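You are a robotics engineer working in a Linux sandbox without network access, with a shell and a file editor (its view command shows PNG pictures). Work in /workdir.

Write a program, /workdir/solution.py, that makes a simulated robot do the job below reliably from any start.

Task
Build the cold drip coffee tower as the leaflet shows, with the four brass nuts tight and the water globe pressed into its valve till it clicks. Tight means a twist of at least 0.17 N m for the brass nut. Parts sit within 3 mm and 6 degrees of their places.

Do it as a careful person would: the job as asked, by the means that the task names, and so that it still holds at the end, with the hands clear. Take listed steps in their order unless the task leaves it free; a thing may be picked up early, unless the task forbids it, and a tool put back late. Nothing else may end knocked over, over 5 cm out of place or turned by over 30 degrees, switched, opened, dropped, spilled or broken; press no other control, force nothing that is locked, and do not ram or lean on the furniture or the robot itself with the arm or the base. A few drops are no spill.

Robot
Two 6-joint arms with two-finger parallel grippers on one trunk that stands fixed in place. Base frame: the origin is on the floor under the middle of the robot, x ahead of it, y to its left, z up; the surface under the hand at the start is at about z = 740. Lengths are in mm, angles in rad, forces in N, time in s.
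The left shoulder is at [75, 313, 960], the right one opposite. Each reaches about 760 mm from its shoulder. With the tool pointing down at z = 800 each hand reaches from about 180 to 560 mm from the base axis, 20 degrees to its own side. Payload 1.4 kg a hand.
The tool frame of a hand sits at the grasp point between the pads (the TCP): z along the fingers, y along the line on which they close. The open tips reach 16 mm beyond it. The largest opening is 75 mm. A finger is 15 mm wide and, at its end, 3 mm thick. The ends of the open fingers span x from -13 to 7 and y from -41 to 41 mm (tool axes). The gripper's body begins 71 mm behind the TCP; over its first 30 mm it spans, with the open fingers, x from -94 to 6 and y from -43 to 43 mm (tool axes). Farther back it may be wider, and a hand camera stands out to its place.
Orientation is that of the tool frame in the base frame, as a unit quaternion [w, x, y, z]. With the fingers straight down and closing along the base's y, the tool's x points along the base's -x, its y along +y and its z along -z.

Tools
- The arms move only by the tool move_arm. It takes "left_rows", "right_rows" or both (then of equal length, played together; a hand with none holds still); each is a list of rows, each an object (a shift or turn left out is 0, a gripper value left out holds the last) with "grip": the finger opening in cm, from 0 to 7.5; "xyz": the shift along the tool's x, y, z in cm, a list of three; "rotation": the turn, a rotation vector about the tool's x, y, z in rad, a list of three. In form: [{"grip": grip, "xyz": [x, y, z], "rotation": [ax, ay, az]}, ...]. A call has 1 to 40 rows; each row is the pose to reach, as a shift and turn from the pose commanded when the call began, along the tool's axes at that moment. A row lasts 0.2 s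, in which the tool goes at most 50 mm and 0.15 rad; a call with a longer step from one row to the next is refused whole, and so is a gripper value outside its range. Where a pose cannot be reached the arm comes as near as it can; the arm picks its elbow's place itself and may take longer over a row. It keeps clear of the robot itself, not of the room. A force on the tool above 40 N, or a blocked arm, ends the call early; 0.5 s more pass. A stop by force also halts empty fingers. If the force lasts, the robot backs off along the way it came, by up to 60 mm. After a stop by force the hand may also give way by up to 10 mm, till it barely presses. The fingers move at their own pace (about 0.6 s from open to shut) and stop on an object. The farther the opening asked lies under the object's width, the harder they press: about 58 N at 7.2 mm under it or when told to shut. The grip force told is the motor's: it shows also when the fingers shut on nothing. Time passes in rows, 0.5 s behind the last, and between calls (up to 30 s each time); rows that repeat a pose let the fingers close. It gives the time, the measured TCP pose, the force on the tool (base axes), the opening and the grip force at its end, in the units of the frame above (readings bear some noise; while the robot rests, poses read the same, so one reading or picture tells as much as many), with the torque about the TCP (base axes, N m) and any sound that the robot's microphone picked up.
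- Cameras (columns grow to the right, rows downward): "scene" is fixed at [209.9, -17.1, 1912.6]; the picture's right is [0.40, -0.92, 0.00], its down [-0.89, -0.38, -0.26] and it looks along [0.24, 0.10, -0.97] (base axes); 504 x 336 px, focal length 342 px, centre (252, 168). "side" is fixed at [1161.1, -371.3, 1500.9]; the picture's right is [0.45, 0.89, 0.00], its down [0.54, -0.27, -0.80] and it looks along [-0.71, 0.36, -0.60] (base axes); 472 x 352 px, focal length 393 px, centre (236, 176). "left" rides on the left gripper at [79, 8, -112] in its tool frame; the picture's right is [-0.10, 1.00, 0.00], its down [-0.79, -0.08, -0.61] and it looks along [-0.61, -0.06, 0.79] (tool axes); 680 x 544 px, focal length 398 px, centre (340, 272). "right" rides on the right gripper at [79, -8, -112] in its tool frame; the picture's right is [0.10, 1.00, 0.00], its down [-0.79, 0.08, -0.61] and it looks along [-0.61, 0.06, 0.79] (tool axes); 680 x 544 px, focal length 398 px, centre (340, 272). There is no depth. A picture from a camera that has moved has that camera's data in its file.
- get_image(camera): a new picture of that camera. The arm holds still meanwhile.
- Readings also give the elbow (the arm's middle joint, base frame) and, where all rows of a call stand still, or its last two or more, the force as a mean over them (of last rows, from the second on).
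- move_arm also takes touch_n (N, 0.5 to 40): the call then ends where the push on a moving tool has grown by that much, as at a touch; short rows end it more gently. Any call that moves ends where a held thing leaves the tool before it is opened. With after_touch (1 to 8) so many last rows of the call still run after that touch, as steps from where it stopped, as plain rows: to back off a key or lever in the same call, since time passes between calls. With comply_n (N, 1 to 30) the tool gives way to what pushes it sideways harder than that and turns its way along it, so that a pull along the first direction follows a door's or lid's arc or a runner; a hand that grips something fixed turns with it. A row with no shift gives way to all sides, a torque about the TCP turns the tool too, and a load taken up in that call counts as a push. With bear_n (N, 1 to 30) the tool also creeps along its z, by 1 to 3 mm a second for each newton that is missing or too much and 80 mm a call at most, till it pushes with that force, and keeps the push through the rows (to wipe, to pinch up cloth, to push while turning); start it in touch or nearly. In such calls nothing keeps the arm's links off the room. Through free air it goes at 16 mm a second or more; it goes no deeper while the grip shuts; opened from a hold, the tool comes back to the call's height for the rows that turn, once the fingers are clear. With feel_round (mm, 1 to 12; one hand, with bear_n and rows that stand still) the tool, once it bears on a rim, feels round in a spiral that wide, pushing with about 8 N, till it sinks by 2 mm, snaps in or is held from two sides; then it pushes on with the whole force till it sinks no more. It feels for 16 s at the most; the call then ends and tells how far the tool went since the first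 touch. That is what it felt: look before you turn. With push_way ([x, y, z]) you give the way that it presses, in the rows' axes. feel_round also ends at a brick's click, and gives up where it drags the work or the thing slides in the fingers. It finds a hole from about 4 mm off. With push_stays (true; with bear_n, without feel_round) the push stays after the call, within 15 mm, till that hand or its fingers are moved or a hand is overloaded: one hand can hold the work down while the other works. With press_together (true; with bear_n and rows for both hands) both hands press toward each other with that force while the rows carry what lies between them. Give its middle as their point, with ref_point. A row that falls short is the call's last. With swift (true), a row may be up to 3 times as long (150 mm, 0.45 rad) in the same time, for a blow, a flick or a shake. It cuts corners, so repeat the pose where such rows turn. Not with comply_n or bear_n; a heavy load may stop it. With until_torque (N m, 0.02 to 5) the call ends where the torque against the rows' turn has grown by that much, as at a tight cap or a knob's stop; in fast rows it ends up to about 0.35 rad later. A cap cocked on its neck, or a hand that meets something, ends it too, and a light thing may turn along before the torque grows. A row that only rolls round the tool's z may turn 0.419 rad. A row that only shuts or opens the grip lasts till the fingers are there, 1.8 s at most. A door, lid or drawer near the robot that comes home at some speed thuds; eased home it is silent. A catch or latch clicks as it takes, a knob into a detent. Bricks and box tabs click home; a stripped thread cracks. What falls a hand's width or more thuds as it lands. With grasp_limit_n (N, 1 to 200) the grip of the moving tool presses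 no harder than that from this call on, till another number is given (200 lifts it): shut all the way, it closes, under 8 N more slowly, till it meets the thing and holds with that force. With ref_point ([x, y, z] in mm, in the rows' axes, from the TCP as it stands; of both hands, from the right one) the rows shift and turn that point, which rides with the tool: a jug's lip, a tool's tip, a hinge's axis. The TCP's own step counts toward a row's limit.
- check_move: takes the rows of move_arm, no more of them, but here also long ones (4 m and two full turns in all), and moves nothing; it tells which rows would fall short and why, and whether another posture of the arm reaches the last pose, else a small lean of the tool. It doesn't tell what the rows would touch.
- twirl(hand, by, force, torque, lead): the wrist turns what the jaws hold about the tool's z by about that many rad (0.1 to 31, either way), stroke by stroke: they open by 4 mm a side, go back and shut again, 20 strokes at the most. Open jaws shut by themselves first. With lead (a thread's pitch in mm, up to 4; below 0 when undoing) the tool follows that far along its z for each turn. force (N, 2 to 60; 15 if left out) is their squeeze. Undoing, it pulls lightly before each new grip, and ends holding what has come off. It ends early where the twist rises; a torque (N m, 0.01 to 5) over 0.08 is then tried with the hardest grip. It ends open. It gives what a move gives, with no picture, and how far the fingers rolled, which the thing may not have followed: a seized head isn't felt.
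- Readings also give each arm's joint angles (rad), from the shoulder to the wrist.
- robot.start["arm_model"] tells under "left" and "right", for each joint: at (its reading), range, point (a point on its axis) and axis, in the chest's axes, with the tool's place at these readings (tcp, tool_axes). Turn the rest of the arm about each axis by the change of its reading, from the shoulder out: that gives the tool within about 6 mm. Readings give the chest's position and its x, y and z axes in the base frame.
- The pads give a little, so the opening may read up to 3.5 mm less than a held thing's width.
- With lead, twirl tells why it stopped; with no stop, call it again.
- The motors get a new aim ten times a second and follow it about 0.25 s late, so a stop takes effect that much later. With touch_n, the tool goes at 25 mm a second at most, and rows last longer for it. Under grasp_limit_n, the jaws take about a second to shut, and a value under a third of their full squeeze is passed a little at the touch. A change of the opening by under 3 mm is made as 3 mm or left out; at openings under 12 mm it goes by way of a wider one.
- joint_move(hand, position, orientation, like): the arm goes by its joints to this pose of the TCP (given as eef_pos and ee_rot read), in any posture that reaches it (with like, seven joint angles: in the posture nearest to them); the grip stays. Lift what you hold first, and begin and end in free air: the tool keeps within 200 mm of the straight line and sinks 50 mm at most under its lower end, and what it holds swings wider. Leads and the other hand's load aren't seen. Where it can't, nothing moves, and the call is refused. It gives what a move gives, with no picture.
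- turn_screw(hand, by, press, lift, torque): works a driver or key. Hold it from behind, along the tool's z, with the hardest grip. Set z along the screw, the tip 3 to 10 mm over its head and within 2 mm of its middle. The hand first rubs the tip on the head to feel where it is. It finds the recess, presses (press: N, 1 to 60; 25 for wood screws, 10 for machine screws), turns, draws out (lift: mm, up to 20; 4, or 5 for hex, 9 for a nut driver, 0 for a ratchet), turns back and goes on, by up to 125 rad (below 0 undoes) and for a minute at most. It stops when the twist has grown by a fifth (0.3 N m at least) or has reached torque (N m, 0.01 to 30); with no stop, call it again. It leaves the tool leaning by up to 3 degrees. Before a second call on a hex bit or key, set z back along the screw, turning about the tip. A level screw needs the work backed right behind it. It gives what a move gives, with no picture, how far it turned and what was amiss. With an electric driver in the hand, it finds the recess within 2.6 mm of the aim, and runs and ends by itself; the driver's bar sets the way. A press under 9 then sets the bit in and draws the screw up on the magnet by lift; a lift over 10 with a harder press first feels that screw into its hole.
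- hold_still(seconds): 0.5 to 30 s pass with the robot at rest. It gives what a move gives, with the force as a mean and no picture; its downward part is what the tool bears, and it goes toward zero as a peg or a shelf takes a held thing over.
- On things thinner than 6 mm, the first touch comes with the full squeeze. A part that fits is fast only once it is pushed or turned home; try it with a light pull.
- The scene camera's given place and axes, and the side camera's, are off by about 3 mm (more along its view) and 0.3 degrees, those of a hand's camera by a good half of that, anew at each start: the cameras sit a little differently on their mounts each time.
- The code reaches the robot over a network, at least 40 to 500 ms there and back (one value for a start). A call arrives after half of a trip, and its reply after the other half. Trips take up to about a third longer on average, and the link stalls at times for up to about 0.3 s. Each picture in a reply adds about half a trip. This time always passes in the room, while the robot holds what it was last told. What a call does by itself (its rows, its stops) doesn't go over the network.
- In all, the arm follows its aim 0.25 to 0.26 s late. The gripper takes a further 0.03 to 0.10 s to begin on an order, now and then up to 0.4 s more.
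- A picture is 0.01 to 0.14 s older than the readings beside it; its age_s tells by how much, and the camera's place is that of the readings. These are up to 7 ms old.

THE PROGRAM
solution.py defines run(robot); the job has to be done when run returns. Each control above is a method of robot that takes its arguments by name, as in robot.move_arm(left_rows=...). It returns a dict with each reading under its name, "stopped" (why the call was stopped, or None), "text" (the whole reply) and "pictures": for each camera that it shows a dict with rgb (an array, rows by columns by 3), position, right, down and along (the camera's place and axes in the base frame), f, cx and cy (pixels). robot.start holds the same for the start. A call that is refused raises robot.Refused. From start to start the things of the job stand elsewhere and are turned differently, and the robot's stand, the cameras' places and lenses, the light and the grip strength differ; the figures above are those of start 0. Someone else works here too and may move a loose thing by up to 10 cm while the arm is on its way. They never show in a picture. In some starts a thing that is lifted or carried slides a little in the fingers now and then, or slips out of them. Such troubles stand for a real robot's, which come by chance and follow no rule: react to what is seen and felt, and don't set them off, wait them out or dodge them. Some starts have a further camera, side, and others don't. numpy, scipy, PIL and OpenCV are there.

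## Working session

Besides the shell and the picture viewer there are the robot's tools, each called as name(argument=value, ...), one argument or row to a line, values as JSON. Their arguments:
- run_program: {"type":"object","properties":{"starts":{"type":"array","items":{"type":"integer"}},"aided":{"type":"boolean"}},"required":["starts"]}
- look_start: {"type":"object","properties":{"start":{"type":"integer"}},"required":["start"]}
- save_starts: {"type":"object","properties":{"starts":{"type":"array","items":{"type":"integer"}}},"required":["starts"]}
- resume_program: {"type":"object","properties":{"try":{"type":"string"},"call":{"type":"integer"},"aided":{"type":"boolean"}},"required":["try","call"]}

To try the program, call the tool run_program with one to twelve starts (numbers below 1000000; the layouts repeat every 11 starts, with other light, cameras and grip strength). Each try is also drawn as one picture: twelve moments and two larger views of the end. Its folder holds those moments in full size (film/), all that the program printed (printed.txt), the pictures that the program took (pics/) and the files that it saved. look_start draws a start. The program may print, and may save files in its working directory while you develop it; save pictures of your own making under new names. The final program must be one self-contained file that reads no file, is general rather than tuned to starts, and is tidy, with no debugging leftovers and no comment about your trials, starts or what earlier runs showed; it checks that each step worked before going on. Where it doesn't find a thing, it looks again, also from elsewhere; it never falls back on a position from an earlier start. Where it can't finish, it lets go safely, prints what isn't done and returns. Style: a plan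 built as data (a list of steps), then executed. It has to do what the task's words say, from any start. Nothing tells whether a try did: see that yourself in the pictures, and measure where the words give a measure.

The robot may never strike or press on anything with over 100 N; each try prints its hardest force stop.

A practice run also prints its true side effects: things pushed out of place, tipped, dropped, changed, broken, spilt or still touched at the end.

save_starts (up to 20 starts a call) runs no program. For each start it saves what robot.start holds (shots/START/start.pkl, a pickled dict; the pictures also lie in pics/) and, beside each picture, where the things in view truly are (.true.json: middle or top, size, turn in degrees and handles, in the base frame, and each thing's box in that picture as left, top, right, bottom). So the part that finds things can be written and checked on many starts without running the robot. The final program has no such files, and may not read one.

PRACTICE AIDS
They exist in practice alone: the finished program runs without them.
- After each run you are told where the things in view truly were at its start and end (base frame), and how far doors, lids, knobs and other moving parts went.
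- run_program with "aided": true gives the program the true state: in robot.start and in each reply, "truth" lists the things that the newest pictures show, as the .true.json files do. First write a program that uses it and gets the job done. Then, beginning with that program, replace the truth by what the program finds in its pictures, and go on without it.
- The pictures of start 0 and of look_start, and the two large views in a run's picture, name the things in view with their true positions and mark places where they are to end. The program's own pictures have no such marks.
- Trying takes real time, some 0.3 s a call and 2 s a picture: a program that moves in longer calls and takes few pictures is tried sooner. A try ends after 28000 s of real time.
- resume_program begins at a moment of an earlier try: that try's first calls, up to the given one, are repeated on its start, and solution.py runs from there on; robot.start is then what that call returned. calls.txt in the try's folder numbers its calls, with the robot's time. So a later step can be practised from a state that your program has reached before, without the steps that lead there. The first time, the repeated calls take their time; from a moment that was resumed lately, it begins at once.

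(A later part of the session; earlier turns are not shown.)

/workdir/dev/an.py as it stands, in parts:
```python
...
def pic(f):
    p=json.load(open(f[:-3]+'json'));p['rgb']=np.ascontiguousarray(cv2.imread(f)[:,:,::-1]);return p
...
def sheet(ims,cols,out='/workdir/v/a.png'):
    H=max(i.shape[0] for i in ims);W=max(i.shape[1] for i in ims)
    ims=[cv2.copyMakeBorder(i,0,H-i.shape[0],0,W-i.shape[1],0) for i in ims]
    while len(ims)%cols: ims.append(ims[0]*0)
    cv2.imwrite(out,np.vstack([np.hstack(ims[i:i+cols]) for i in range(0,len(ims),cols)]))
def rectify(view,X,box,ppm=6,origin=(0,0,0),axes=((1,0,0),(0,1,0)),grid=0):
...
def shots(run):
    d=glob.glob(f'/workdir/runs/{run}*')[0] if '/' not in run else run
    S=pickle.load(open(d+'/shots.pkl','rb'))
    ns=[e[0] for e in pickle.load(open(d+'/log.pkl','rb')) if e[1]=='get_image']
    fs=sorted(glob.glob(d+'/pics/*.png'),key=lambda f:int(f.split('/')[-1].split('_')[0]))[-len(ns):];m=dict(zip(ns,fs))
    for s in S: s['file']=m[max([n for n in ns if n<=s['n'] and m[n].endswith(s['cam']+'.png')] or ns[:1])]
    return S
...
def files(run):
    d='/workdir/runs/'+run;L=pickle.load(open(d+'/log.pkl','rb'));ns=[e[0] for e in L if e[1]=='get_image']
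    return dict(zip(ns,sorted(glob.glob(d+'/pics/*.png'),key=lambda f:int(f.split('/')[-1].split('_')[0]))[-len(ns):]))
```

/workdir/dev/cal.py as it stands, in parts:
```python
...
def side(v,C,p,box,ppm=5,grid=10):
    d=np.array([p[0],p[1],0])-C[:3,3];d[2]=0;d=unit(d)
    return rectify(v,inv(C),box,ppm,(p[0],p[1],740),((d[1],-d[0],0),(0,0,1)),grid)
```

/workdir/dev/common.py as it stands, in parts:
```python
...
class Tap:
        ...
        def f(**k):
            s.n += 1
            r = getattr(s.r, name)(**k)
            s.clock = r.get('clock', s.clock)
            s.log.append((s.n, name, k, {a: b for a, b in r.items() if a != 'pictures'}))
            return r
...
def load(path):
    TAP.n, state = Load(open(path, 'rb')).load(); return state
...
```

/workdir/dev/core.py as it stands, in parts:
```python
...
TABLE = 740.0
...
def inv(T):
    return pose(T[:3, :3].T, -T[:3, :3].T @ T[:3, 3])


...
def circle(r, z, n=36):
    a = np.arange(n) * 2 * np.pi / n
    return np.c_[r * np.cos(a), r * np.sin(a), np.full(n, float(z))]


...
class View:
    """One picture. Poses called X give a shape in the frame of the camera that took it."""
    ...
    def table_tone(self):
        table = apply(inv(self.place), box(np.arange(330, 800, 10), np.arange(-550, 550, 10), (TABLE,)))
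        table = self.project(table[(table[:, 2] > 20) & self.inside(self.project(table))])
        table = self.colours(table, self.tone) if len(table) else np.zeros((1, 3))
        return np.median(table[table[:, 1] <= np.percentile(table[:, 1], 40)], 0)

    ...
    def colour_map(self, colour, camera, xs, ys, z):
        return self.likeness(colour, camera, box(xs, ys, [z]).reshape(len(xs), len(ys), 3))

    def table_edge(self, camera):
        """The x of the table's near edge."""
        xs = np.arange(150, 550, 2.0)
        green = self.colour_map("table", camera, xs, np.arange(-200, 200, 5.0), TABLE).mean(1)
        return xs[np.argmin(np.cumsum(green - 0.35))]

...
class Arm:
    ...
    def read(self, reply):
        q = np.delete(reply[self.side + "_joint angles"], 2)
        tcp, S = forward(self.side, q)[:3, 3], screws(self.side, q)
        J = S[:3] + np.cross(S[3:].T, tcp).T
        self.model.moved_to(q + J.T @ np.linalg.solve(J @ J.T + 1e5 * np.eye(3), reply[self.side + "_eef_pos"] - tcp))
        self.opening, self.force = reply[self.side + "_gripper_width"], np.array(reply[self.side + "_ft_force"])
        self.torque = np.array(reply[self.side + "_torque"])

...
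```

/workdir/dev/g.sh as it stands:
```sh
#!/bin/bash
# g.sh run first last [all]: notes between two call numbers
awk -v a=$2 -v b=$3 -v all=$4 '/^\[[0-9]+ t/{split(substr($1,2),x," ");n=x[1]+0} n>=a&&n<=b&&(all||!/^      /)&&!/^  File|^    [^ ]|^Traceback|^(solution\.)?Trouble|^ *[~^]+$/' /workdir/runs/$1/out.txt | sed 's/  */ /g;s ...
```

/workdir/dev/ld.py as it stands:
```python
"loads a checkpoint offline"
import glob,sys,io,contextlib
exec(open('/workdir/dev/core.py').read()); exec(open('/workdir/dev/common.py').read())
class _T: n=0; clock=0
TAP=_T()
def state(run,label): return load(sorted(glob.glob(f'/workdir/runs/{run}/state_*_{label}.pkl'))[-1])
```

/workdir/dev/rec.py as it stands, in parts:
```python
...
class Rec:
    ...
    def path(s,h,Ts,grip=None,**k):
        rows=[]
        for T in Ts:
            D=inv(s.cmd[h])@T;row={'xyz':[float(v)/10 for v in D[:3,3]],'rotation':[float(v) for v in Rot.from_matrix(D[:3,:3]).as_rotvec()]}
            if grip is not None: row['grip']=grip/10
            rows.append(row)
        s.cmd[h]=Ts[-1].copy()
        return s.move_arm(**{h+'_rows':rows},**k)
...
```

```bash
cd /workdir/dev; bash g.sh 029_start57 597 640 all | cut -c1-150 | head -70; echo; bash g.sh 029_start58 600 620 all | cut -c1-150 | head -40; sed -n 1,12p ../runs/029_start56/out.txt | cut -c1-150; cat s.py v2.py | head -60
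```

```text
[597 t1336] thread [0.11 0.12 125.67]
 right shelf ok 0.58 s2 n214 d[0.3 -0.2 -0.8]
 right pale pillar ok 0.69 s2 n59 d[0.7 -0. 0.1]
 right nut NO 0.42 s0 n52 d[-0.1 -0.2 -0.3]
nut 1: the nut is not where it should be
<run_path>.Trouble: the nut is not where it should be
[608 t1377] MISHAP
 left glass rack ok 0.71 s2 n189 d[-2. -1.4 0.8]
 left pillar rack ok 0.81 s2 n63 d[-0.4 -0.7 0.4]
 left base ok 0.54 s3 n380 d[0.3 0.1 -0.3]
 left base ok 0.46 s2 n385 d[-0.4 2.9 -0.2]
 left base ok 0.56 s2 n398 d[0.6 -0.8 -9.2]
 left glass rack ok 0.76 s4 n251 d[2.7 1. 0.6]
 left base ok 0.66 s1 n356 d[-0.6 0.1 -0.1]
 left base ok 0.62 s2 n351 d[0.2 -1.6 -0.5]
 left base ok 0.65 s0 n355 d[-1.1 -0. 0.2]
[617 t1402] confirm base [444.24 4.76 751.24] 0.12 [1.18, 1.06, 0.96]
 left base ok 0.66 s1 n356 d[0.1 0. -0.1]
 right shelf ok 0.69 s2 n223 d[-0.4 0.1 -0.9]
 right nut ok 0.66 s0 n73 d[-0.2 -0.4 0.1]
 right shelf ok 0.69 s9 n333 d[0.7 -2.6 -0.6]
 right pale pillar ok 0.64 s1 n91 d[-0.3 -0.1 0.]
 right nut ok 0.68 s0 n73 d[0.7 0.6 -0.5]
[621 t1412] confirm nut [519.37 -31.67 1027.61] 1.02 [1.34]
 right nut ok 0.68 s0 n73 d[0.3 0.5 -0.3]
[621 t1412] swing right 51.0 0.03 0.85
 right shelf ok 0.67 s2 n105 d[-0.5 0.8 -0.4]
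 right nut ok 0.57 s0 n70 d[0.1 -0. 0.7]
[624 t1423] thread [0.02 0.01 124.]
 right shelf ok 0.58 s1 n206 d[0.4 0.2 -0.6]
 right nut NO 0.45 s1 n55 d[0.3 -0. 0.1]
nut 1: the nut is not where it should be
<run_path>.Trouble: the nut is not where it should be
[634 t1456] MISHAP
nut 1: a place is beyond the right arm
<run_path>.Trouble: a place is beyond the right arm
[639 t1458] MISHAP
nut 1: a place is beyond the right arm
<run_path>.Trouble: a place is beyond the right arm

[600 t1275] placed nut [-0.31 1.12 -0.01] [-0.07 -0.05 -0.04]
[600 t1275] swing right 44.0 0.0 0.67
 right shelf ok 0.55 s6 n96 d[1.4 -1. 0.2]
 right nut ok 0.59 s0 n72 d[0.1 0.1 0.4]
[603 t1284] thread [0. 0.03 128.85]
 right shelf ok 0.52 s17 n234 d[3.8 -1.7 -0.2]
 right nut NO 0.41 s0 n71 d[0.2 -0.1 -0.]
nut 1: the nut is not where it should be
<run_path>.Trouble: the nut is not where it should be
[615 t1328] MISHAP
nut 1: a place is beyond the right arm
<run_path>.Trouble: a place is beyond the right arm
[620 t1330] MISHAP
nut 1: a place is beyond the right arm
<run_path>.Trouble: a place is beyond the right arm
      scene glass rack ok 0.50 s1 n296 d[ 5.5  3.2 -4.9]
      scene shelf ok 0.84 s9 n415 d[  1.9  -4.5 -11.1]
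      scene shelf NO 0.34 s37 n387 d[  2.9 -59.7   1. ]
      scene carafe ok 0.47 s9 n148 d[ 17.2 -20.2   4.8]
      scene lid NO 0.21 s18 n177 d[-14.9 -38.4   1.2]
      scene filter NO 0.44 s0 n134 d[-2.3  2.9 -1.3]
      side base ok 0.81 s3 n612 d[ 1.  -8.9 -6.6]
      side pillar rack ok 0.77 s1 n215 d[-6.2  7.3 -1.2]
      side nut ok 0.84 s0 n83 d[-0.9 -1.4  0. ]
      side nut ok 0.73 s0 n81 d[-0.   0.  -0.4]
      side nut ok 0.69 s3 n82 d[ 7.6 12.7 -1.4]
      side nut NO 0.21 s5 n82 d[-18.5  -9.9   1.4]
#!/usr/bin/env python3
"s.py run first last [scale] [cols] [plain]: the pictures of these calls with the fitted edges"
from an import *
import sys
run,a,b=sys.argv[1],int(sys.argv[2]),int(sys.argv[3]);sc=float(sys.argv[4]) if len(sys.argv)>4 else .9;cols=int(sys.argv[5]) if len(sys.argv)>5 else 3
S=shots('/workdir/runs/'+run);ims=[]
for n,f in files(run).items():
    if a<=n<=b:
        im=cv2.resize(cv2.imread(f),None,fx=sc,fy=sc,interpolation=cv2.INTER_CUBIC);t=''
        for s in S:
            if s['file']==f:
                t+=f" {s['name'][:6]}{s['score']:.2f}"
                for p in s['px'] if len(sys.argv)<7 else []: cv2.circle(im,tuple(np.round(((p+.5)*sc-.5)*16).astype(int)),10,(255,0,255) if s['ok'] else (0,0,255),-1,cv2.LINE_AA,4)
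        cv2.putText(im,f'{n} {f.split("_")[-1][0]}'+t,(2,im.shape[0]-6),0,.42,(0,255,255));ims.append(im)
sheet(ims,min(cols,len(ims)))
#!/usr/bin/env python3
"v2.py run:call[:name] ...: these pictures with the last fit of each (or the named) part"
from an import *
import sys
ims=[];sc=.8;FS=functools.lru_cache(None)(files);SH=functools.lru_cache(None)(shots)
for a in sys.argv[1:]:
    run,n,*name=a.split(':');n=int(n);f=FS(run)[n];S=[s for s in SH('/workdir/runs/'+run) if s['file']==f]
    im=cv2.resize(cv2.imread(f),None,fx=sc,fy=sc,interpolation=cv2.INTER_CUBIC);t=''
    if name: S=[s for s in S if name[0] in s['name']][-1:]
    for s in S:
        t+=f" {s['name'][:6]}{s['score']:.2f}"
        for p in s['px']: cv2.circle(im,tuple(np.round(((p+.5)*sc-.5)*16).astype(int)),9,(255,0,255) if s['ok'] else (0,0,255),-1,cv2.LINE_AA,4)
    cv2.putText(im,f'{run[-2:]} {n} {f.split("_")[-1][0]}'+t,(2,im.shape[0]-6),0,.42,(0,255,255));ims.append(im)
sheet(ims,min(3 if len(ims)>4 else 2,len(ims)))
```

```bash
cd /workdir/dev; ls ../runs/029_start57/pics | awk -F_ '$1>=595&&$1<=635' | tr '\n' ' '; ls ../runs/029_start58/pics | awk -F_ '$1>=600&&$1<=616' | tr '\n' ' '; sed -n 1,40p an.py | cut -c1-200
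```

```text
599_left.json 599_left.png 600_right.json 600_right.png 601_scene.json 601_scene.png 604_right.json 604_right.png 606_right.json 606_right.png 612_right.json 612_right.png 613_left.json 613_left.png 616_right.json 616_right.png 617_left.json 617_left.png 623_right.json 623_right.png 624_left.json 624_left.png 627_right.json 627_right.png 606_right.json 606_right.png 607_left.json 607_left.png 612_right.json 612_right.png 613_left.json 613_left.png from core import *
import pickle,json,glob,time
np.set_printoptions(precision=3,suppress=True,linewidth=170)
def cam_pose(p): return pose(Rotation.from_matrix(np.array([p['right'],p['down'],p['along']]).T).as_matrix(),p['position'])
def pic(f):
    p=json.load(open(f[:-3]+'json'));p['rgb']=np.ascontiguousarray(cv2.imread(f)[:,:,::-1]);return p
def truth(tr,name,j=0,z=740):
    t=[t for t in tr if t['name']==name][j];return at(*t['centre'][:2],z,np.radians(t['yaw']))
def start_truth(s):
    T={}
    for f in sorted(glob.glob(f'/workdir/shots/{s%11}/pics/*.true.json'))[::-1]:
        for t in json.load(open(f))['things']: T.setdefault((t['name'],tuple(t['centre'])),t)
    return list(T.values())
def draw(view,items,sc=2,im=None,screens=(),col=(255,0,255)):
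    im=cv2.resize(view.rgb[:,:,::-1],None,fx=sc,fy=sc,interpolation=cv2.INTER_CUBIC) if im is None else im
    for sh,X in items:
        for u in view.trace(view.visible(sh,X,screens),X)[0]: cv2.circle(im,tuple(np.round(((u+.5)*sc-.5)*16).astype(int)),12,col,-1,cv2.LINE_AA,4)
    return im
def sheet(ims,cols,out='/workdir/v/a.png'):
    H=max(i.shape[0] for i in ims);W=max(i.shape[1] for i in ims)
    ims=[cv2.copyMakeBorder(i,0,H-i.shape[0],0,W-i.shape[1],0) for i in ims]
    while len(ims)%cols: ims.append(ims[0]*0)
    cv2.imwrite(out,np.vstack([np.hstack(ims[i:i+cols]) for i in range(0,len(ims),cols)]))
def rectify(view,X,box,ppm=6,origin=(0,0,0),axes=((1,0,0),(0,1,0)),grid=0):
    xs=np.arange(box[0],box[1],1/ppm);ys=np.arange(box[3],box[2],-1/ppm);G=np.stack(np.meshgrid(xs,ys),-1).reshape(-1,2)
    M=view.project(apply(X,G@np.array(axes,float)+origin)).reshape(len(ys),len(xs),2).astype(np.float32)
    im=cv2.remap(np.ascontiguousarray(view.rgb[:,:,::-1]),M[...,0],M[...,1],cv2.INTER_CUBIC)
    if grid:
        for y in range(int(np.ceil(box[2]/grid))*grid,box[3],grid):
            r=int((box[3]-y)*ppm);im[r:r+1,::6]=(0,0,255);cv2.putText(im,str(y),(0,r),0,.4,(0,0,255))
        for x in range(int(np.ceil(box[0]/grid))*grid,box[1],grid): im[::6,int((x-box[0])*ppm)]=(0,0,255)
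    return im
def edge_score(v,sh,X,screens=()):
    e=v.visible(sh,X,screens)
    if len(e)==0: return 0,0
    d,w=v.match(*v.trace(e,X),2,sh.warmth);return np.sum(w*np.exp(-d*d/(2*.6**2))),len(e)
def tune(make,p,views,keys=None,steps=(1,.5,.25,.1),sig=(3,3,.3,.003,.003,.05)):
    "views: [view, X, screens]"
    exp0=[e[1].copy() for e in views]
    def tot(p):
```

```bash
cd /workdir/dev; export OMP_NUM_THREADS=1; python3 - <<'E'
from an import *
import sys
for run,a,b in (('029_start57',580,634),('029_start58',600,615)):
    S=shots('/workdir/runs/'+run)
    print(run,[(s['n'],s['name'],round(s['score'],2)) for s in S if a<=s['n']<=b and s['name']=='nut' and s['cam']=='right'])
    print([n for n in files(run) if a<=n<=b])
E
for r in 48 49 50 51 52 53 54 55 59; do echo -n "$r: "; awk '/nut (ok|NO)/{s=$4} /\] thread/{printf "%s ", s}' ../runs/029_start$r/out.txt; echo; done
```

```text
029_start57 [(582, 'nut', np.float64(0.61)), (590, 'nut', np.float64(0.53)), (597, 'nut', np.float64(0.53)), (604, 'nut', np.float64(0.42)), (619, 'nut', np.float64(0.66)), (621, 'nut', np.float64(0.68)), (621, 'nut', np.float64(0.68)), (624, 'nut', np.float64(0.57)), (630, 'nut', np.float64(0.45))]
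[582, 590, 597, 604, 605, 606, 607, 608, 612, 613, 615, 617, 619, 621, 624, 630, 631, 632, 633, 634]
029_start58 [(600, 'nut', np.float64(0.53)), (600, 'nut', np.float64(0.53)), (603, 'nut', np.float64(0.59)), (611, 'nut', np.float64(0.41))]
[600, 603, 611, 612, 613, 614, 615]
48: 0.66 0.56 0.53 0.55 0.58 0.65 0.64 0.64 0.62 0.57 0.70 0.59 0.60 0.64 0.70 0.61 0.65 0.68 
49: 0.62 0.59 0.62 0.63 0.55 0.65 0.61 0.56 0.57 0.57 0.72 0.57 0.58 0.60 0.65 0.53 0.63 0.65 0.64 
50: 0.68 0.58 0.62 0.62 0.62 0.62 0.67 0.52 0.58 0.57 0.60 0.68 0.60 0.65 0.63 0.69 0.69 0.69 0.65 0.70 
51: 0.66 0.46 0.59 0.60 0.57 0.71 0.61 0.60 0.63 0.62 0.60 0.56 0.57 0.59 0.62 0.63 0.56 0.54 0.64 0.59 
52: 0.64 0.53 0.52 0.54 0.72 0.66 0.64 0.66 0.69 0.63 0.59 0.58 0.60 0.65 0.64 0.58 0.62 
53: 0.60 0.57 0.49 0.53 0.49 0.57 0.67 0.65 0.55 0.62 0.62 0.62 0.63 0.58 0.63 0.64 0.69 0.61 0.59 0.66 0.59 
54: 0.68 0.67 0.58 0.58 0.59 0.59 0.68 0.64 0.62 0.61 0.61 0.66 0.69 0.69 0.70 0.69 0.70 0.59 0.60 0.66 0.66 
55: 0.66 0.61 0.54 0.57 0.53 0.57 0.57 0.61 0.64 0.61 0.63 0.63 0.73 0.58 0.64 0.56 0.71 0.61 0.59 0.56 
59: 0.68 0.59 0.60 0.55 0.59 0.64 0.68 0.64 0.59 0.58 0.69 0.65 0.66 0.67 0.60 0.66 0.62 0.60 0.63 
```

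```bash
cd /workdir/dev; export OMP_NUM_THREADS=1; cat > zoom.py <<'E'
#!/usr/bin/env python3
"zoom.py half name run:call ...: crops round the last fit of the named part, plain and with the edges"
from an import *
import sys
h=int(sys.argv[1]);name=sys.argv[2];ims=[];FS=functools.lru_cache(None)(files);SH=functools.lru_cache(None)(shots)
for a in sys.argv[3:]:
    run,n=a.split(':');f=FS(run)[int(n)];s=[s for s in SH('/workdir/runs/'+run) if s['file']==f and name in s['name']][-1]
    c=s['px'].mean(0).round().astype(int);sc=160/h
    im=cv2.copyMakeBorder(cv2.imread(f),h,h,h,h,0)[c[1]:c[1]+2*h,c[0]:c[0]+2*h];im=cv2.resize(im,None,fx=sc,fy=sc,interpolation=cv2.INTER_CUBIC)
    for p in s['px']: cv2.circle(im,tuple(np.round(((p-c+h+.5)*sc-.5)*16).astype(int)),14,(255,0,255) if s['ok'] else (0,0,255),-1,cv2.LINE_AA,4)
    cv2.putText(im,f"{run[-2:]} {n} {s['score']:.2f}",(2,314),0,.45,(0,255,255));ims.append(im)
sheet(ims,min(4,len(ims)))
E
python3 zoom.py 60 nut 029_start57:582 029_start57:590 029_start57:597 029_start57:604 029_start57:624 029_start57:630 029_start58:603 029_start58:611
```

```text
(no output)
```

View /workdir/v/a.png

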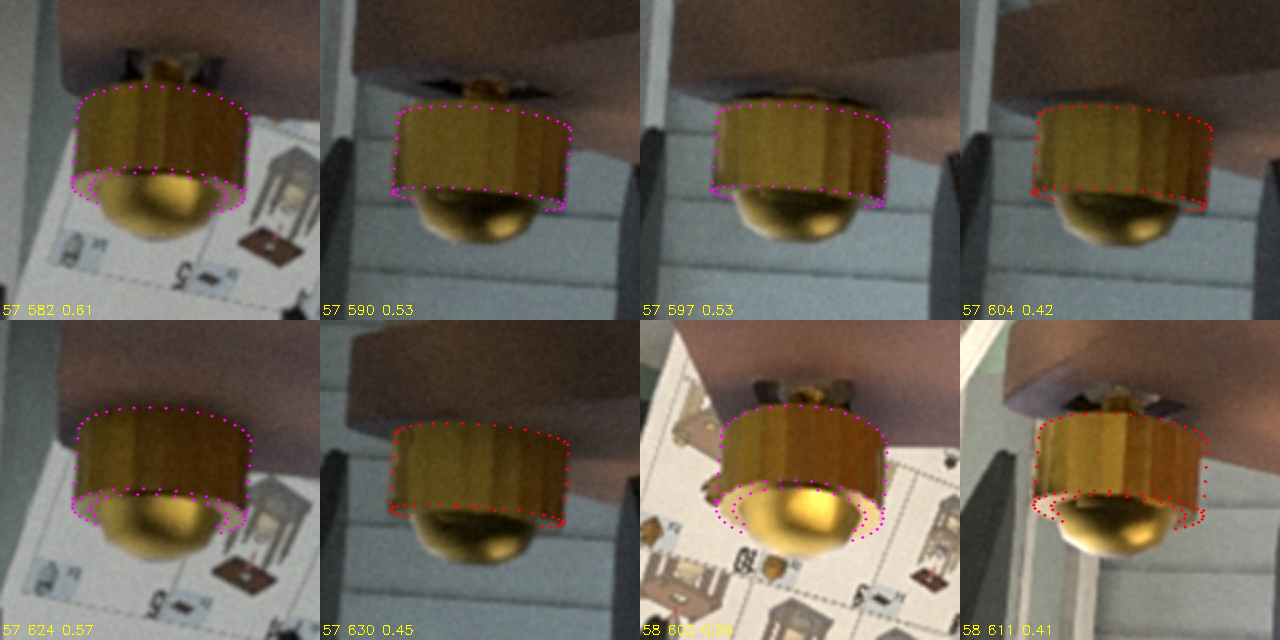

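```bash
cd /workdir/dev; export OMP_NUM_THREADS=1; python3 - <<'E'
exec(open('ld.py').read())
from an import *
import glob
print(sorted(glob.glob('/workdir/runs/029_start56/state_*'),key=lambda f:int(f.split('state_')[1].split('_')[0]))[:4])
F=files('029_start56'); f=[f for n,f in F.items() if 'scene' in f][0]; print(f)
p=pic(f); v=View(p); cam=v.place
print('edge',v.table_edge(cam),'tone',v.table_tone())
xs=np.arange(150,900,2.);ys=np.arange(-650,650,2.)
ims=[cv2.resize(cv2.imread(f),None,fx=1.5,fy=1.5)]
for c in ('table','brown'):
    m=v.colour_map(c,cam,xs,ys,TABLE)[::-1,::-1]
    ims.append(cv2.cvtColor((m*255).astype(np.uint8),cv2.COLOR_GRAY2BGR))
ims.append(rectify(v,inv(cam),(-650,650,150,900),.5,(0,0,740),((0,-1,0),(1,0,0))))
sheet(ims,2)
E
```

```text
['/workdir/runs/029_start56/state_6_survey.pkl', '/workdir/runs/029_start56/state_7_mishap.pkl', '/workdir/runs/029_start56/state_55_mishap.pkl', '/workdir/runs/029_start56/state_240_calibration.pkl']
/workdir/runs/029_start56/pics/006_scene.png
edge 548.0 tone [ 4.915 -0.148 -0.16 ]
```

View /workdir/v/a.png

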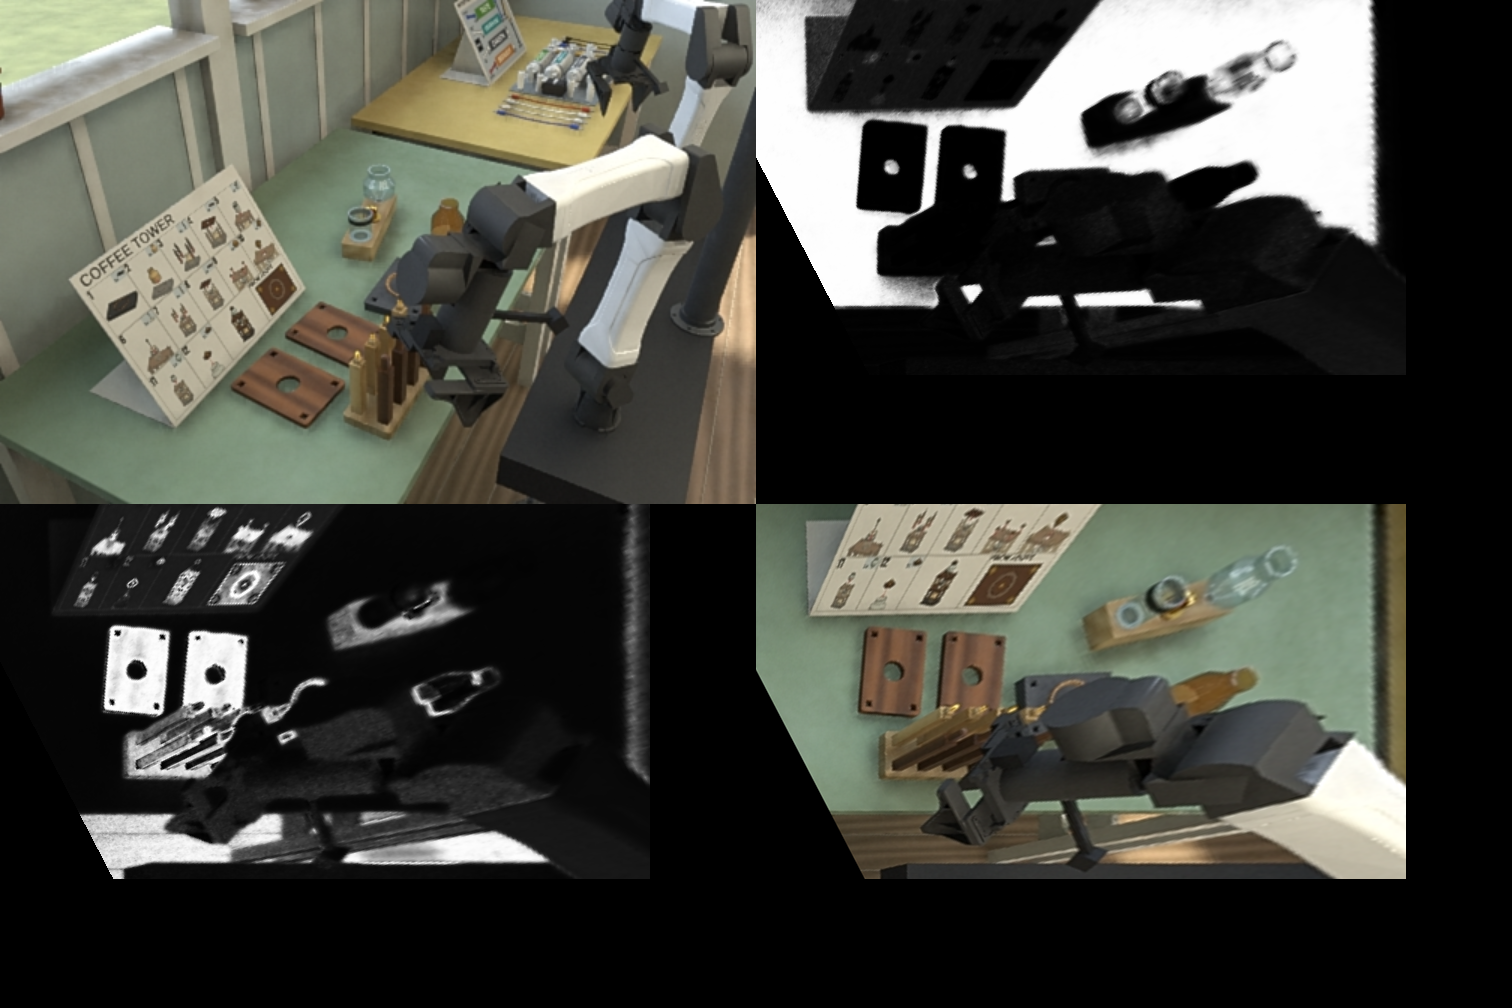

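```bash
cd /workdir; ls shots | tr '\n' ' '; python3 - <<'E'
import glob,json,numpy as np,os
np.set_printoptions(precision=2,suppress=True)
seen={}
for d in glob.glob('runs/*_start*')+glob.glob('shots/*'):
    s=int(d.split('start')[-1] if 'start' in d else d.split('/')[-1])
    fs=sorted(glob.glob(d+'/pics/*scene.json'))
    if fs and s not in seen:
        p=json.load(open(fs[0])); seen[s]=(np.round(p['position']),np.array(p['along']),round(p['f']),p['cx'],p['cy'],bool(glob.glob(d+'/pics/*side.json')))
for s in sorted(seen): print(s,*seen[s])
E
```

```text
0 1 10 2 3 4 5 6 7 8 9 0 [ 210.  -17. 1913.] [ 0.24  0.1  -0.97] 342 252.0 168.0 False
1 [ 230.   24. 1858.] [ 0.22  0.13 -0.97] 371 252.0 168.0 True
2 [ 761.  221. 2214.] [-0.17 -0.13 -0.98] 426 252.0 168.0 True
3 [ 542.  -10. 1941.] [-0.07  0.07 -1.  ] 380 252.0 168.0 True
4 [ 360.  -40. 1863.] [ 0.14  0.12 -0.98] 340 252.0 168.0 True
5 [  67.   56. 1916.] [ 0.35 -0.02 -0.94] 419 252.0 168.0 True
6 [  81. -141. 1868.] [ 0.37  0.23 -0.9 ] 441 252.0 168.0 True
7 [ 680.   57. 1904.] [-0.19 -0.03 -0.98] 358 252.0 168.0 True
8 [ 384.  -47. 1867.] [ 0.15  0.14 -0.98] 350 252.0 168.0 True
9 [ 120.    4. 1875.] [ 0.34  0.09 -0.94] 456 252.0 168.0 True
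10 [ 697.  289. 2217.] [-0.14 -0.08 -0.99] 408 252.0 168.0 True
11 [  54.  136. 1858.] [ 0.34 -0.12 -0.93] 397 252.0 168.0 True
12 [ 236.   13. 1882.] [ 0.22  0.07 -0.97] 401 252.0 168.0 True
13 [ 405.  297. 2253.] [-0.01 -0.15 -0.99] 430 252.0 168.0 True
14 [ 384.  -88. 2312.] [ 0.03  0.1  -0.99] 370 252.0 168.0 True
15 [ 159. -104. 1800.] [ 0.3   0.22 -0.93] 352 252.0 168.0 True
16 [ 968.  301. 2173.] [-0.31 -0.12 -0.94] 462 252.0 168.0 True
17 [  58. -132. 1836.] [ 0.4   0.22 -0.89] 436 252.0 168.0 True
18 [ 104. -245. 2205.] [ 0.26  0.25 -0.93] 458 252.0 168.0 True
19 [  92. -170. 2140.] [ 0.33  0.2  -0.92] 462 252.0 168.0 True
20 [ 511.  -24. 1908.] [-0.06  0.07 -1.  ] 336 252.0 168.0 True
21 [1141.  183. 1611.] [-0.63 -0.12 -0.77] 370 252.0 168.0 True
22 [ 575.   29. 2293.] [-0.06  0.07 -1.  ] 462 252.0 168.0 True
23 [ 741.  244. 1814.] [-0.24 -0.12 -0.96] 370 252.0 168.0 True
24 [ 614.   75. 1903.] [-0.15 -0.06 -0.99] 322 252.0 168.0 True
25 [ 686. -233. 2276.] [-0.08  0.2  -0.98] 462 252.0 168.0 True
26 [ 828.  211. 2158.] [-0.24 -0.1  -0.96] 462 252.0 168.0 True
27 [ 149.  351. 1904.] [ 0.34 -0.12 -0.93] 410 252.0 168.0 True
28 [ 110.  -97. 1860.] [ 0.36  0.19 -0.91] 439 252.0 168.0 True
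29 [ 767.   33. 1869.] [-0.3   0.08 -0.95] 404 252.0 168.0 True
30 [ 160.  -22. 2179.] [ 0.29  0.09 -0.95] 462 252.0 168.0 True
31 [ 664.   73. 1882.] [-0.21  0.03 -0.98] 438 252.0 168.0 True
32 [ 167. -237. 1833.] [ 0.27  0.34 -0.9 ] 359 252.0 168.0 True
33 [ 300.   48. 1929.] [ 0.09 -0.02 -1.  ] 371 252.0 168.0 True
34 [ 654.  197. 1849.] [-0.14 -0.05 -0.99] 336 252.0 168.0 True
35 [ 843. -264. 2167.] [-0.22  0.24 -0.94] 462 252.0 168.0 True
36 [ 192. -227. 1875.] [ 0.22  0.32 -0.92] 316 252.0 168.0 True
37 [ 568. -212. 1832.] [-0.08  0.27 -0.96] 310 252.0 168.0 True
38 [ 720.  -11. 1945.] [-0.11  0.16 -0.98] 391 252.0 168.0 True
39 [ 644.  100. 2261.] [-0.08 -0.05 -1.  ] 462 252.0 168.0 True
40 [ 668.  190. 1883.] [-0.11 -0.07 -0.99] 307 252.0 168.0 True
41 [ 300. -143. 1835.] [ 0.24  0.21 -0.95] 359 252.0 168.0 True
42 [ 133. -244. 1832.] [ 0.29  0.32 -0.9 ] 345 252.0 168.0 True
43 [ 709.  -39. 1875.] [-0.2   0.2  -0.96] 285 252.0 168.0 True
44 [ 655. -122. 1916.] [-0.12  0.23 -0.97] 326 252.0 168.0 True
45 [  64.  105. 2197.] [ 0.27 -0.06 -0.96] 462 252.0 168.0 True
46 [ 656.  100. 2251.] [-0.1  -0.06 -0.99] 429 252.0 168.0 True
47 [ 244. -218. 1890.] [ 0.15  0.3  -0.94] 306 252.0 168.0 True
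48 [ 771.  147. 2181.] [-0.21 -0.07 -0.98] 462 252.0 168.0 True
49 [ 758.  213. 2292.] [-0.16 -0.06 -0.99] 462 252.0 168.0 True
50 [ 740.  228. 2224.] [-0.18 -0.15 -0.97] 395 252.0 168.0 True
51 [ 186. -256. 1853.] [ 0.22  0.33 -0.92] 320 252.0 168.0 True
52 [ 230.    4. 2199.] [ 0.23  0.08 -0.97] 462 252.0 168.0 True
53 [ 184. -148. 1871.] [ 0.27  0.24 -0.93] 353 252.0 168.0 True
54 [  72.  302. 2186.] [ 0.27 -0.09 -0.96] 462 252.0 168.0 True
55 [ 558.  -38. 2274.] [-0.05  0.1  -0.99] 434 252.0 168.0 True
56 [  25. 1071. 1642.] [ 0.38 -0.72 -0.58] 462 252.0 168.0 True
57 [ 759.  112. 1856.] [-0.31 -0.08 -0.95] 359 252.0 168.0 True
58 [ 179. -196. 1879.] [ 0.25  0.29 -0.92] 326 252.0 168.0 True
59 [ 733.   54. 2194.] [-0.2  -0.   -0.98] 462 252.0 168.0 True
```

save_starts(
  starts=[1000,1001,1002,1003,1004,1005,1006,1007,1008,1009,1010,1011,1012,1013,1014,1015,1016,1017,1018,1019],
)

```text
shots/1000: start.pkl, pics/000_scene.true.json, pics/000_right.true.json, pics/000_left.true.json, pics/000_side.true.json
shots/1001: start.pkl, pics/000_scene.true.json, pics/000_right.true.json, pics/000_left.true.json, pics/000_side.true.json
shots/1002: start.pkl, pics/000_scene.true.json, pics/000_right.true.json, pics/000_left.true.json, pics/000_side.true.json
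shots/1003: start.pkl, pics/000_scene.true.json, pics/000_right.true.json, pics/000_left.true.json, pics/000_side.true.json
shots/1004: start.pkl, pics/000_scene.true.json, pics/000_right.true.json, pics/000_left.true.json, pics/000_side.true.json
shots/1005: start.pkl, pics/000_scene.true.json, pics/000_right.true.json, pics/000_left.true.json, pics/000_side.true.json
shots/1006: start.pkl, pics/000_scene.true.json, pics/000_right.true.json, pics/000_left.true.json, pics/000_side.true.json
shots/1007: start.pkl, pics/000_scene.true.json, pics/000_right.true.json, pics/000_left.true.json, pics/000_side.true.json
shots/1008: start.pkl, pics/000_scene.true.json, pics/000_right.true.json, pics/000_left.true.json, pics/000_side.true.json
shots/1009: start.pkl, pics/000_scene.true.json, pics/000_right.true.json, pics/000_left.true.json, pics/000_side.true.json
shots/1010: start.pkl, pics/000_scene.true.json, pics/000_right.true.json, pics/000_left.true.json, pics/000_side.true.json
shots/1011: start.pkl, pics/000_scene.true.json, pics/000_right.true.json, pics/000_left.true.json, pics/000_side.true.json
shots/1012: start.pkl, pics/000_scene.true.json, pics/000_right.true.json, pics/000_left.true.json, pics/000_side.true.json
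shots/1013: start.pkl, pics/000_scene.true.json, pics/000_right.true.json, pics/000_left.true.json, pics/000_side.true.json
shots/1014: start.pkl, pics/000_scene.true.json, pics/000_right.true.json, pics/000_left.true.json, pics/000_side.true.json
shots/1015: start.pkl, pics/000_scene.true.json, pics/000_right.true.json, pics/000_left.true.json, pics/000_side.true.json
shots/1016: start.pkl, pics/000_scene.true.json, pics/000_right.true.json, pics/000_left.true.json, pics/000_side.true.json
shots/1017: start.pkl, pics/000_scene.true.json, pics/000_right.true.json, pics/000_left.true.json, pics/000_side.true.json
shots/1018: start.pkl, pics/000_scene.true.json, pics/000_right.true.json, pics/000_left.true.json, pics/000_side.true.json
shots/1019: start.pkl, pics/000_scene.true.json, pics/000_right.true.json, pics/000_left.true.json, pics/000_side.true.json
```

```bash
cd /workdir; ls shots/1000 shots/1000/pics; cat dev/dry.py; cat dev/ld.py; cat dev/core.py 2>/dev/null | head -5
```

```text
shots/1000:
pics
start.pkl

shots/1000/pics:
000_left.json
000_left.png
000_left.true.json
000_right.json
000_right.png
000_right.true.json
000_scene.json
000_scene.png
000_scene.true.json
000_side.json
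000_side.png
000_side.true.json
"dry run of the whole plan with perfect perception: tests the planners"
import sys,core
from fake import *
T0=time.time();_ob=core.World.observe
def note(*a):
    if a[0] in('fit','aside','drag','base at','swing'): print(f'  [{time.time()-T0:.0f}s t{R.t:.0f}]',*[round(float(x),2) if isinstance(x,(float,np.floating)) else x for x in a],flush=True)
core.note=note;core.keep=lambda *a:0
def mishap(w): raise
core.mishap=mishap
core.press=lambda arm:print('   give',arm.give(arm.q,TIPS,-30*UP)) or True
core.Swing.wrench=lambda *a:1
core.World.likeliest=lambda w,name,part,g,least:[(2,*g[0][1:])]
core.World.scores=lambda w,n,p:[1]*len(n)
core.glance=lambda w:0
core.World.observe=lambda w,name,part,least=0:_ob(w,name,part,least) if name=='scene' else True
core.World.look=lambda w,name,*wanted,but=0:list(w.parts)
core.Arm.FRICTION=np.zeros(6);core.Arm.holding=lambda a,q,push=0,twist=0:q
def grip(arm,opening):
    if opening==0: opening=R.width
    arm.synchronise();return arm.send([arm.q],grip=opening)
core.Arm.grip=grip
_pick=core.pick
def pick(w,body,g): R.width=g.hold.width;_pick(w,body,g)
core.pick=pick
def tow(w,base,corner,track):
    c,arm,g=core.choose_pinch(w,corner,track,w.obstacles(but=[base]));print('  tow',corner[:2],arm and arm.side,round(c,2),track[0][:2,3].round(),round(np.degrees(yaw_of(track[0]))),'->',track[-1][:2,3].round(),round(np.degrees(yaw_of(track[-1]))),f'{time.time()-T0:.0f}s');base.T=track[-1]
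core.tow=tow
for st in map(int,sys.argv[1:]):
    R=Fake(st);w=World(R);print('start',st)
    try:
        done={}
        for step in PLAN:
            if not carry_out(w,done,*step): break
    except Trouble as e:
        import traceback;print('TROUBLE',e,[f.name for f in traceback.extract_tb(e.__traceback__)])
"loads a checkpoint offline"
import glob,sys,io,contextlib
exec(open('/workdir/dev/core.py').read()); exec(open('/workdir/dev/common.py').read())
class _T: n=0; clock=0
TAP=_T()
def state(run,label): return load(sorted(glob.glob(f'/workdir/runs/{run}/state_*_{label}.pkl'))[-1])
"""Builds the cold drip coffee tower.

Every part is known by its shape and is tracked by its edges in the pictures. One Kalman filter
holds the places of the parts together with the errors of the arms and cameras, so each look
also calibrates the hand that took it. PLAN, at the end of the file, lists the leaflet's steps.
```

save_starts(
  starts=[1020,1021,1022,1023,1024,1025,1026,1027,1028,1029,1030,1031,1032,1033,1034,1035,1036,1037,1038,1039],
)

```text
shots/1020: start.pkl, pics/000_scene.true.json, pics/000_right.true.json, pics/000_left.true.json, pics/000_side.true.json
shots/1021: start.pkl, pics/000_scene.true.json, pics/000_right.true.json, pics/000_left.true.json, pics/000_side.true.json
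shots/1022: start.pkl, pics/000_scene.true.json, pics/000_right.true.json, pics/000_left.true.json, pics/000_side.true.json
shots/1023: start.pkl, pics/000_scene.true.json, pics/000_right.true.json, pics/000_left.true.json, pics/000_side.true.json
shots/1024: start.pkl, pics/000_scene.true.json, pics/000_right.true.json, pics/000_left.true.json, pics/000_side.true.json
shots/1025: start.pkl, pics/000_scene.true.json, pics/000_right.true.json, pics/000_left.true.json, pics/000_side.true.json
shots/1026: start.pkl, pics/000_scene.true.json, pics/000_right.true.json, pics/000_left.true.json, pics/000_side.true.json
shots/1027: start.pkl, pics/000_scene.true.json, pics/000_right.true.json, pics/000_left.true.json, pics/000_side.true.json
shots/1028: start.pkl, pics/000_scene.true.json, pics/000_right.true.json, pics/000_left.true.json, pics/000_side.true.json
shots/1029: start.pkl, pics/000_scene.true.json, pics/000_right.true.json, pics/000_left.true.json, pics/000_side.true.json
shots/1030: start.pkl, pics/000_scene.true.json, pics/000_right.true.json, pics/000_left.true.json, pics/000_side.true.json
shots/1031: start.pkl, pics/000_scene.true.json, pics/000_right.true.json, pics/000_left.true.json, pics/000_side.true.json
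shots/1032: start.pkl, pics/000_scene.true.json, pics/000_right.true.json, pics/000_left.true.json, pics/000_side.true.json
shots/1033: start.pkl, pics/000_scene.true.json, pics/000_right.true.json, pics/000_left.true.json, pics/000_side.true.json
shots/1034: start.pkl, pics/000_scene.true.json, pics/000_right.true.json, pics/000_left.true.json, pics/000_side.true.json
shots/1035: start.pkl, pics/000_scene.true.json, pics/000_right.true.json, pics/000_left.true.json, pics/000_side.true.json
shots/1036: start.pkl, pics/000_scene.true.json, pics/000_right.true.json, pics/000_left.true.json, pics/000_side.true.json
shots/1037: start.pkl, pics/000_scene.true.json, pics/000_right.true.json, pics/000_left.true.json, pics/000_side.true.json
shots/1038: start.pkl, pics/000_scene.true.json, pics/000_right.true.json, pics/000_left.true.json, pics/000_side.true.json
shots/1039: start.pkl, pics/000_scene.true.json, pics/000_right.true.json, pics/000_left.true.json, pics/000_side.true.json
```

save_starts(
  starts=[1040,1041,1042,1043,1044,1045,1046,1047,1048,1049,1050,1051,1052,1053,1054,1055,1056,1057,1058,1059],
)

```text
shots/1040: start.pkl, pics/000_scene.true.json, pics/000_right.true.json, pics/000_left.true.json, pics/000_side.true.json
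shots/1041: start.pkl, pics/000_scene.true.json, pics/000_right.true.json, pics/000_left.true.json, pics/000_side.true.json
shots/1042: start.pkl, pics/000_scene.true.json, pics/000_right.true.json, pics/000_left.true.json, pics/000_side.true.json
shots/1043: start.pkl, pics/000_scene.true.json, pics/000_right.true.json, pics/000_left.true.json, pics/000_side.true.json
shots/1044: start.pkl, pics/000_scene.true.json, pics/000_right.true.json, pics/000_left.true.json, pics/000_side.true.json
shots/1045: start.pkl, pics/000_scene.true.json, pics/000_right.true.json, pics/000_left.true.json, pics/000_side.true.json
shots/1046: start.pkl, pics/000_scene.true.json, pics/000_right.true.json, pics/000_left.true.json, pics/000_side.true.json
shots/1047: start.pkl, pics/000_scene.true.json, pics/000_right.true.json, pics/000_left.true.json, pics/000_side.true.json
shots/1048: start.pkl, pics/000_scene.true.json, pics/000_right.true.json, pics/000_left.true.json, pics/000_side.true.json
shots/1049: start.pkl, pics/000_scene.true.json, pics/000_right.true.json, pics/000_left.true.json, pics/000_side.true.json
shots/1050: start.pkl, pics/000_scene.true.json, pics/000_right.true.json, pics/000_left.true.json, pics/000_side.true.json
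shots/1051: start.pkl, pics/000_scene.true.json, pics/000_right.true.json, pics/000_left.true.json, pics/000_side.true.json
shots/1052: start.pkl, pics/000_scene.true.json, pics/000_right.true.json, pics/000_left.true.json, pics/000_side.true.json
shots/1053: start.pkl, pics/000_scene.true.json, pics/000_right.true.json, pics/000_left.true.json, pics/000_side.true.json
shots/1054: start.pkl, pics/000_scene.true.json, pics/000_right.true.json, pics/000_left.true.json, pics/000_side.true.json
shots/1055: start.pkl, pics/000_scene.true.json, pics/000_right.true.json, pics/000_left.true.json, pics/000_side.true.json
shots/1056: start.pkl, pics/000_scene.true.json, pics/000_right.true.json, pics/000_left.true.json, pics/000_side.true.json
shots/1057: start.pkl, pics/000_scene.true.json, pics/000_right.true.json, pics/000_left.true.json, pics/000_side.true.json
shots/1058: start.pkl, pics/000_scene.true.json, pics/000_right.true.json, pics/000_left.true.json, pics/000_side.true.json
shots/1059: start.pkl, pics/000_scene.true.json, pics/000_right.true.json, pics/000_left.true.json, pics/000_side.true.json
```

save_starts(
  starts=[1060,1061,1062,1063,1064,1065,1066,1067,1068,1069,1070,1071,1072,1073,1074,1075,1076,1077,1078,1079],
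)

```text
shots/1060: start.pkl, pics/000_scene.true.json, pics/000_right.true.json, pics/000_left.true.json, pics/000_side.true.json
shots/1061: start.pkl, pics/000_scene.true.json, pics/000_right.true.json, pics/000_left.true.json, pics/000_side.true.json
shots/1062: start.pkl, pics/000_scene.true.json, pics/000_right.true.json, pics/000_left.true.json, pics/000_side.true.json
shots/1063: start.pkl, pics/000_scene.true.json, pics/000_right.true.json, pics/000_left.true.json, pics/000_side.true.json
shots/1064: start.pkl, pics/000_scene.true.json, pics/000_right.true.json, pics/000_left.true.json, pics/000_side.true.json
shots/1065: start.pkl, pics/000_scene.true.json, pics/000_right.true.json, pics/000_left.true.json, pics/000_side.true.json
shots/1066: start.pkl, pics/000_scene.true.json, pics/000_right.true.json, pics/000_left.true.json, pics/000_side.true.json
shots/1067: start.pkl, pics/000_scene.true.json, pics/000_right.true.json, pics/000_left.true.json, pics/000_side.true.json
shots/1068: start.pkl, pics/000_scene.true.json, pics/000_right.true.json, pics/000_left.true.json, pics/000_side.true.json
shots/1069: start.pkl, pics/000_scene.true.json, pics/000_right.true.json, pics/000_left.true.json, pics/000_side.true.json
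shots/1070: start.pkl, pics/000_scene.true.json, pics/000_right.true.json, pics/000_left.true.json, pics/000_side.true.json
shots/1071: start.pkl, pics/000_scene.true.json, pics/000_right.true.json, pics/000_left.true.json, pics/000_side.true.json
shots/1072: start.pkl, pics/000_scene.true.json, pics/000_right.true.json, pics/000_left.true.json, pics/000_side.true.json
shots/1073: start.pkl, pics/000_scene.true.json, pics/000_right.true.json, pics/000_left.true.json, pics/000_side.true.json
shots/1074: start.pkl, pics/000_scene.true.json, pics/000_right.true.json, pics/000_left.true.json, pics/000_side.true.json
shots/1075: start.pkl, pics/000_scene.true.json, pics/000_right.true.json, pics/000_left.true.json, pics/000_side.true.json
shots/1076: start.pkl, pics/000_scene.true.json, pics/000_right.true.json, pics/000_left.true.json, pics/000_side.true.json
shots/1077: start.pkl, pics/000_scene.true.json, pics/000_right.true.json, pics/000_left.true.json, pics/000_side.true.json
shots/1078: start.pkl, pics/000_scene.true.json, pics/000_right.true.json, pics/000_left.true.json, pics/000_side.true.json
shots/1079: start.pkl, pics/000_scene.true.json, pics/000_right.true.json, pics/000_left.true.json, pics/000_side.true.json
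```

save_starts(
  starts=[1080,1081,1082,1083,1084,1085,1086,1087,1088,1089,1090,1091,1092,1093,1094,1095,1096,1097,1098,1099],
)

```text
shots/1080: start.pkl, pics/000_scene.true.json, pics/000_right.true.json, pics/000_left.true.json, pics/000_side.true.json
shots/1081: start.pkl, pics/000_scene.true.json, pics/000_right.true.json, pics/000_left.true.json, pics/000_side.true.json
shots/1082: start.pkl, pics/000_scene.true.json, pics/000_right.true.json, pics/000_left.true.json, pics/000_side.true.json
shots/1083: start.pkl, pics/000_scene.true.json, pics/000_right.true.json, pics/000_left.true.json, pics/000_side.true.json
shots/1084: start.pkl, pics/000_scene.true.json, pics/000_right.true.json, pics/000_left.true.json, pics/000_side.true.json
shots/1085: start.pkl, pics/000_scene.true.json, pics/000_right.true.json, pics/000_left.true.json, pics/000_side.true.json
shots/1086: start.pkl, pics/000_scene.true.json, pics/000_right.true.json, pics/000_left.true.json, pics/000_side.true.json
shots/1087: start.pkl, pics/000_scene.true.json, pics/000_right.true.json, pics/000_left.true.json, pics/000_side.true.json
shots/1088: start.pkl, pics/000_scene.true.json, pics/000_right.true.json, pics/000_left.true.json, pics/000_side.true.json
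shots/1089: start.pkl, pics/000_scene.true.json, pics/000_right.true.json, pics/000_left.true.json, pics/000_side.true.json
shots/1090: start.pkl, pics/000_scene.true.json, pics/000_right.true.json, pics/000_left.true.json, pics/000_side.true.json
shots/1091: start.pkl, pics/000_scene.true.json, pics/000_right.true.json, pics/000_left.true.json, pics/000_side.true.json
shots/1092: start.pkl, pics/000_scene.true.json, pics/000_right.true.json, pics/000_left.true.json, pics/000_side.true.json
shots/1093: start.pkl, pics/000_scene.true.json, pics/000_right.true.json, pics/000_left.true.json, pics/000_side.true.json
shots/1094: start.pkl, pics/000_scene.true.json, pics/000_right.true.json, pics/000_left.true.json, pics/000_side.true.json
shots/1095: start.pkl, pics/000_scene.true.json, pics/000_right.true.json, pics/000_left.true.json, pics/000_side.true.json
shots/1096: start.pkl, pics/000_scene.true.json, pics/000_right.true.json, pics/000_left.true.json, pics/000_side.true.json
shots/1097: start.pkl, pics/000_scene.true.json, pics/000_right.true.json, pics/000_left.true.json, pics/000_side.true.json
shots/1098: start.pkl, pics/000_scene.true.json, pics/000_right.true.json, pics/000_left.true.json, pics/000_side.true.json
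shots/1099: start.pkl, pics/000_scene.true.json, pics/000_right.true.json, pics/000_left.true.json, pics/000_side.true.json
```

```bash
cd /workdir; cat dev/fake.py; python3 - <<'E'
import glob,json,numpy as np,os
np.set_printoptions(precision=2,suppress=True)
n=0;ns=0
for s in range(1000,1100):
    p=json.load(open(f'shots/{s}/pics/000_scene.json')); sd=os.path.exists(f'shots/{s}/pics/000_side.json'); ns+=sd
    if p['along'][2]>-0.88 or abs(p['position'][1])>400: 
        q=json.load(open(f'shots/{s}/pics/000_side.json')) if sd else None
        print(s,s%11,np.round(p['position']),np.array(p['along']),round(p['f']),q and (np.round(q['position']),np.array(q['along'])))
print('side',ns)
E
```

```text
"kinematic stand-in for the robot: no pictures but those of a recorded run; for testing planners"
from an import *
class Fake:
    class Refused(Exception): pass
    def __init__(s,start):
        s.start=pickle.load(open(f'/workdir/shots/{start}/start.pkl','rb'));s.st=start
        s.q={h:np.delete(s.start[h+'_joint angles'],2) for h in SIDE};s.w={h:75 for h in SIDE};s.t=0
    def reply(s):
        r=dict(stopped=None,text='',clock=s.t)
        for h in SIDE: r.update({h+'_joint angles':np.insert(s.q[h],2,0),h+'_eef_pos':forward(h,s.q[h])[:3,3],h+'_gripper_width':s.w[h],h+'_ft_force':np.zeros(3),h+'_torque':np.zeros(3),h+'_grip_force':0})
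        return r
    def joint_move(s,hand,position,orientation,like):
        s.q[hand]=inverse(hand,pose(Rotation.from_quat(np.roll(orientation,-1)).as_matrix(),position))[0];return s.reply()
    def move_arm(s,**k):
        for h in SIDE:
            if h+'_rows' in k:
                r=k[h+'_rows'][-1];s.q[h]=inverse(h,forward(h,s.q[h])@exp(np.r_[np.array(r['xyz'])*10,r['rotation']]))[0];s.w[h]=r.get('grip',s.w[h]/10)*10;s.t+=.2*len(k[h+'_rows'])+.7
        return s.reply()
    def get_image(s,camera):
        if camera=='scene': return dict(pictures={camera:pic(sorted(glob.glob(f'/workdir/runs/008_start{s.st}/pics/*_scene.png'))[1])})
        p=dict(s.start['pictures'][camera]);p['rgb']=p['rgb']*0;return dict(pictures={camera:p})
1006 5 [ 108.  462. 2238.] [ 0.27 -0.15 -0.95] 462 (array([ 743., -621., 1670.]), array([-0.19,  0.64, -0.74]))
1008 7 [  41. 1122. 1587.] [ 0.4  -0.74 -0.53] 462 (array([1054., -596., 1415.]), array([-0.55,  0.63, -0.54]))
1030 7 [1186.   18. 1601.] [-0.68  0.09 -0.73] 416 (array([ 149.,  819., 1444.]), array([ 0.44, -0.69, -0.58]))
1055 10 [ 706.  431. 2179.] [-0.17 -0.18 -0.97] 450 (array([ 213.,  710., 1617.]), array([ 0.34, -0.58, -0.74]))
side 100
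```

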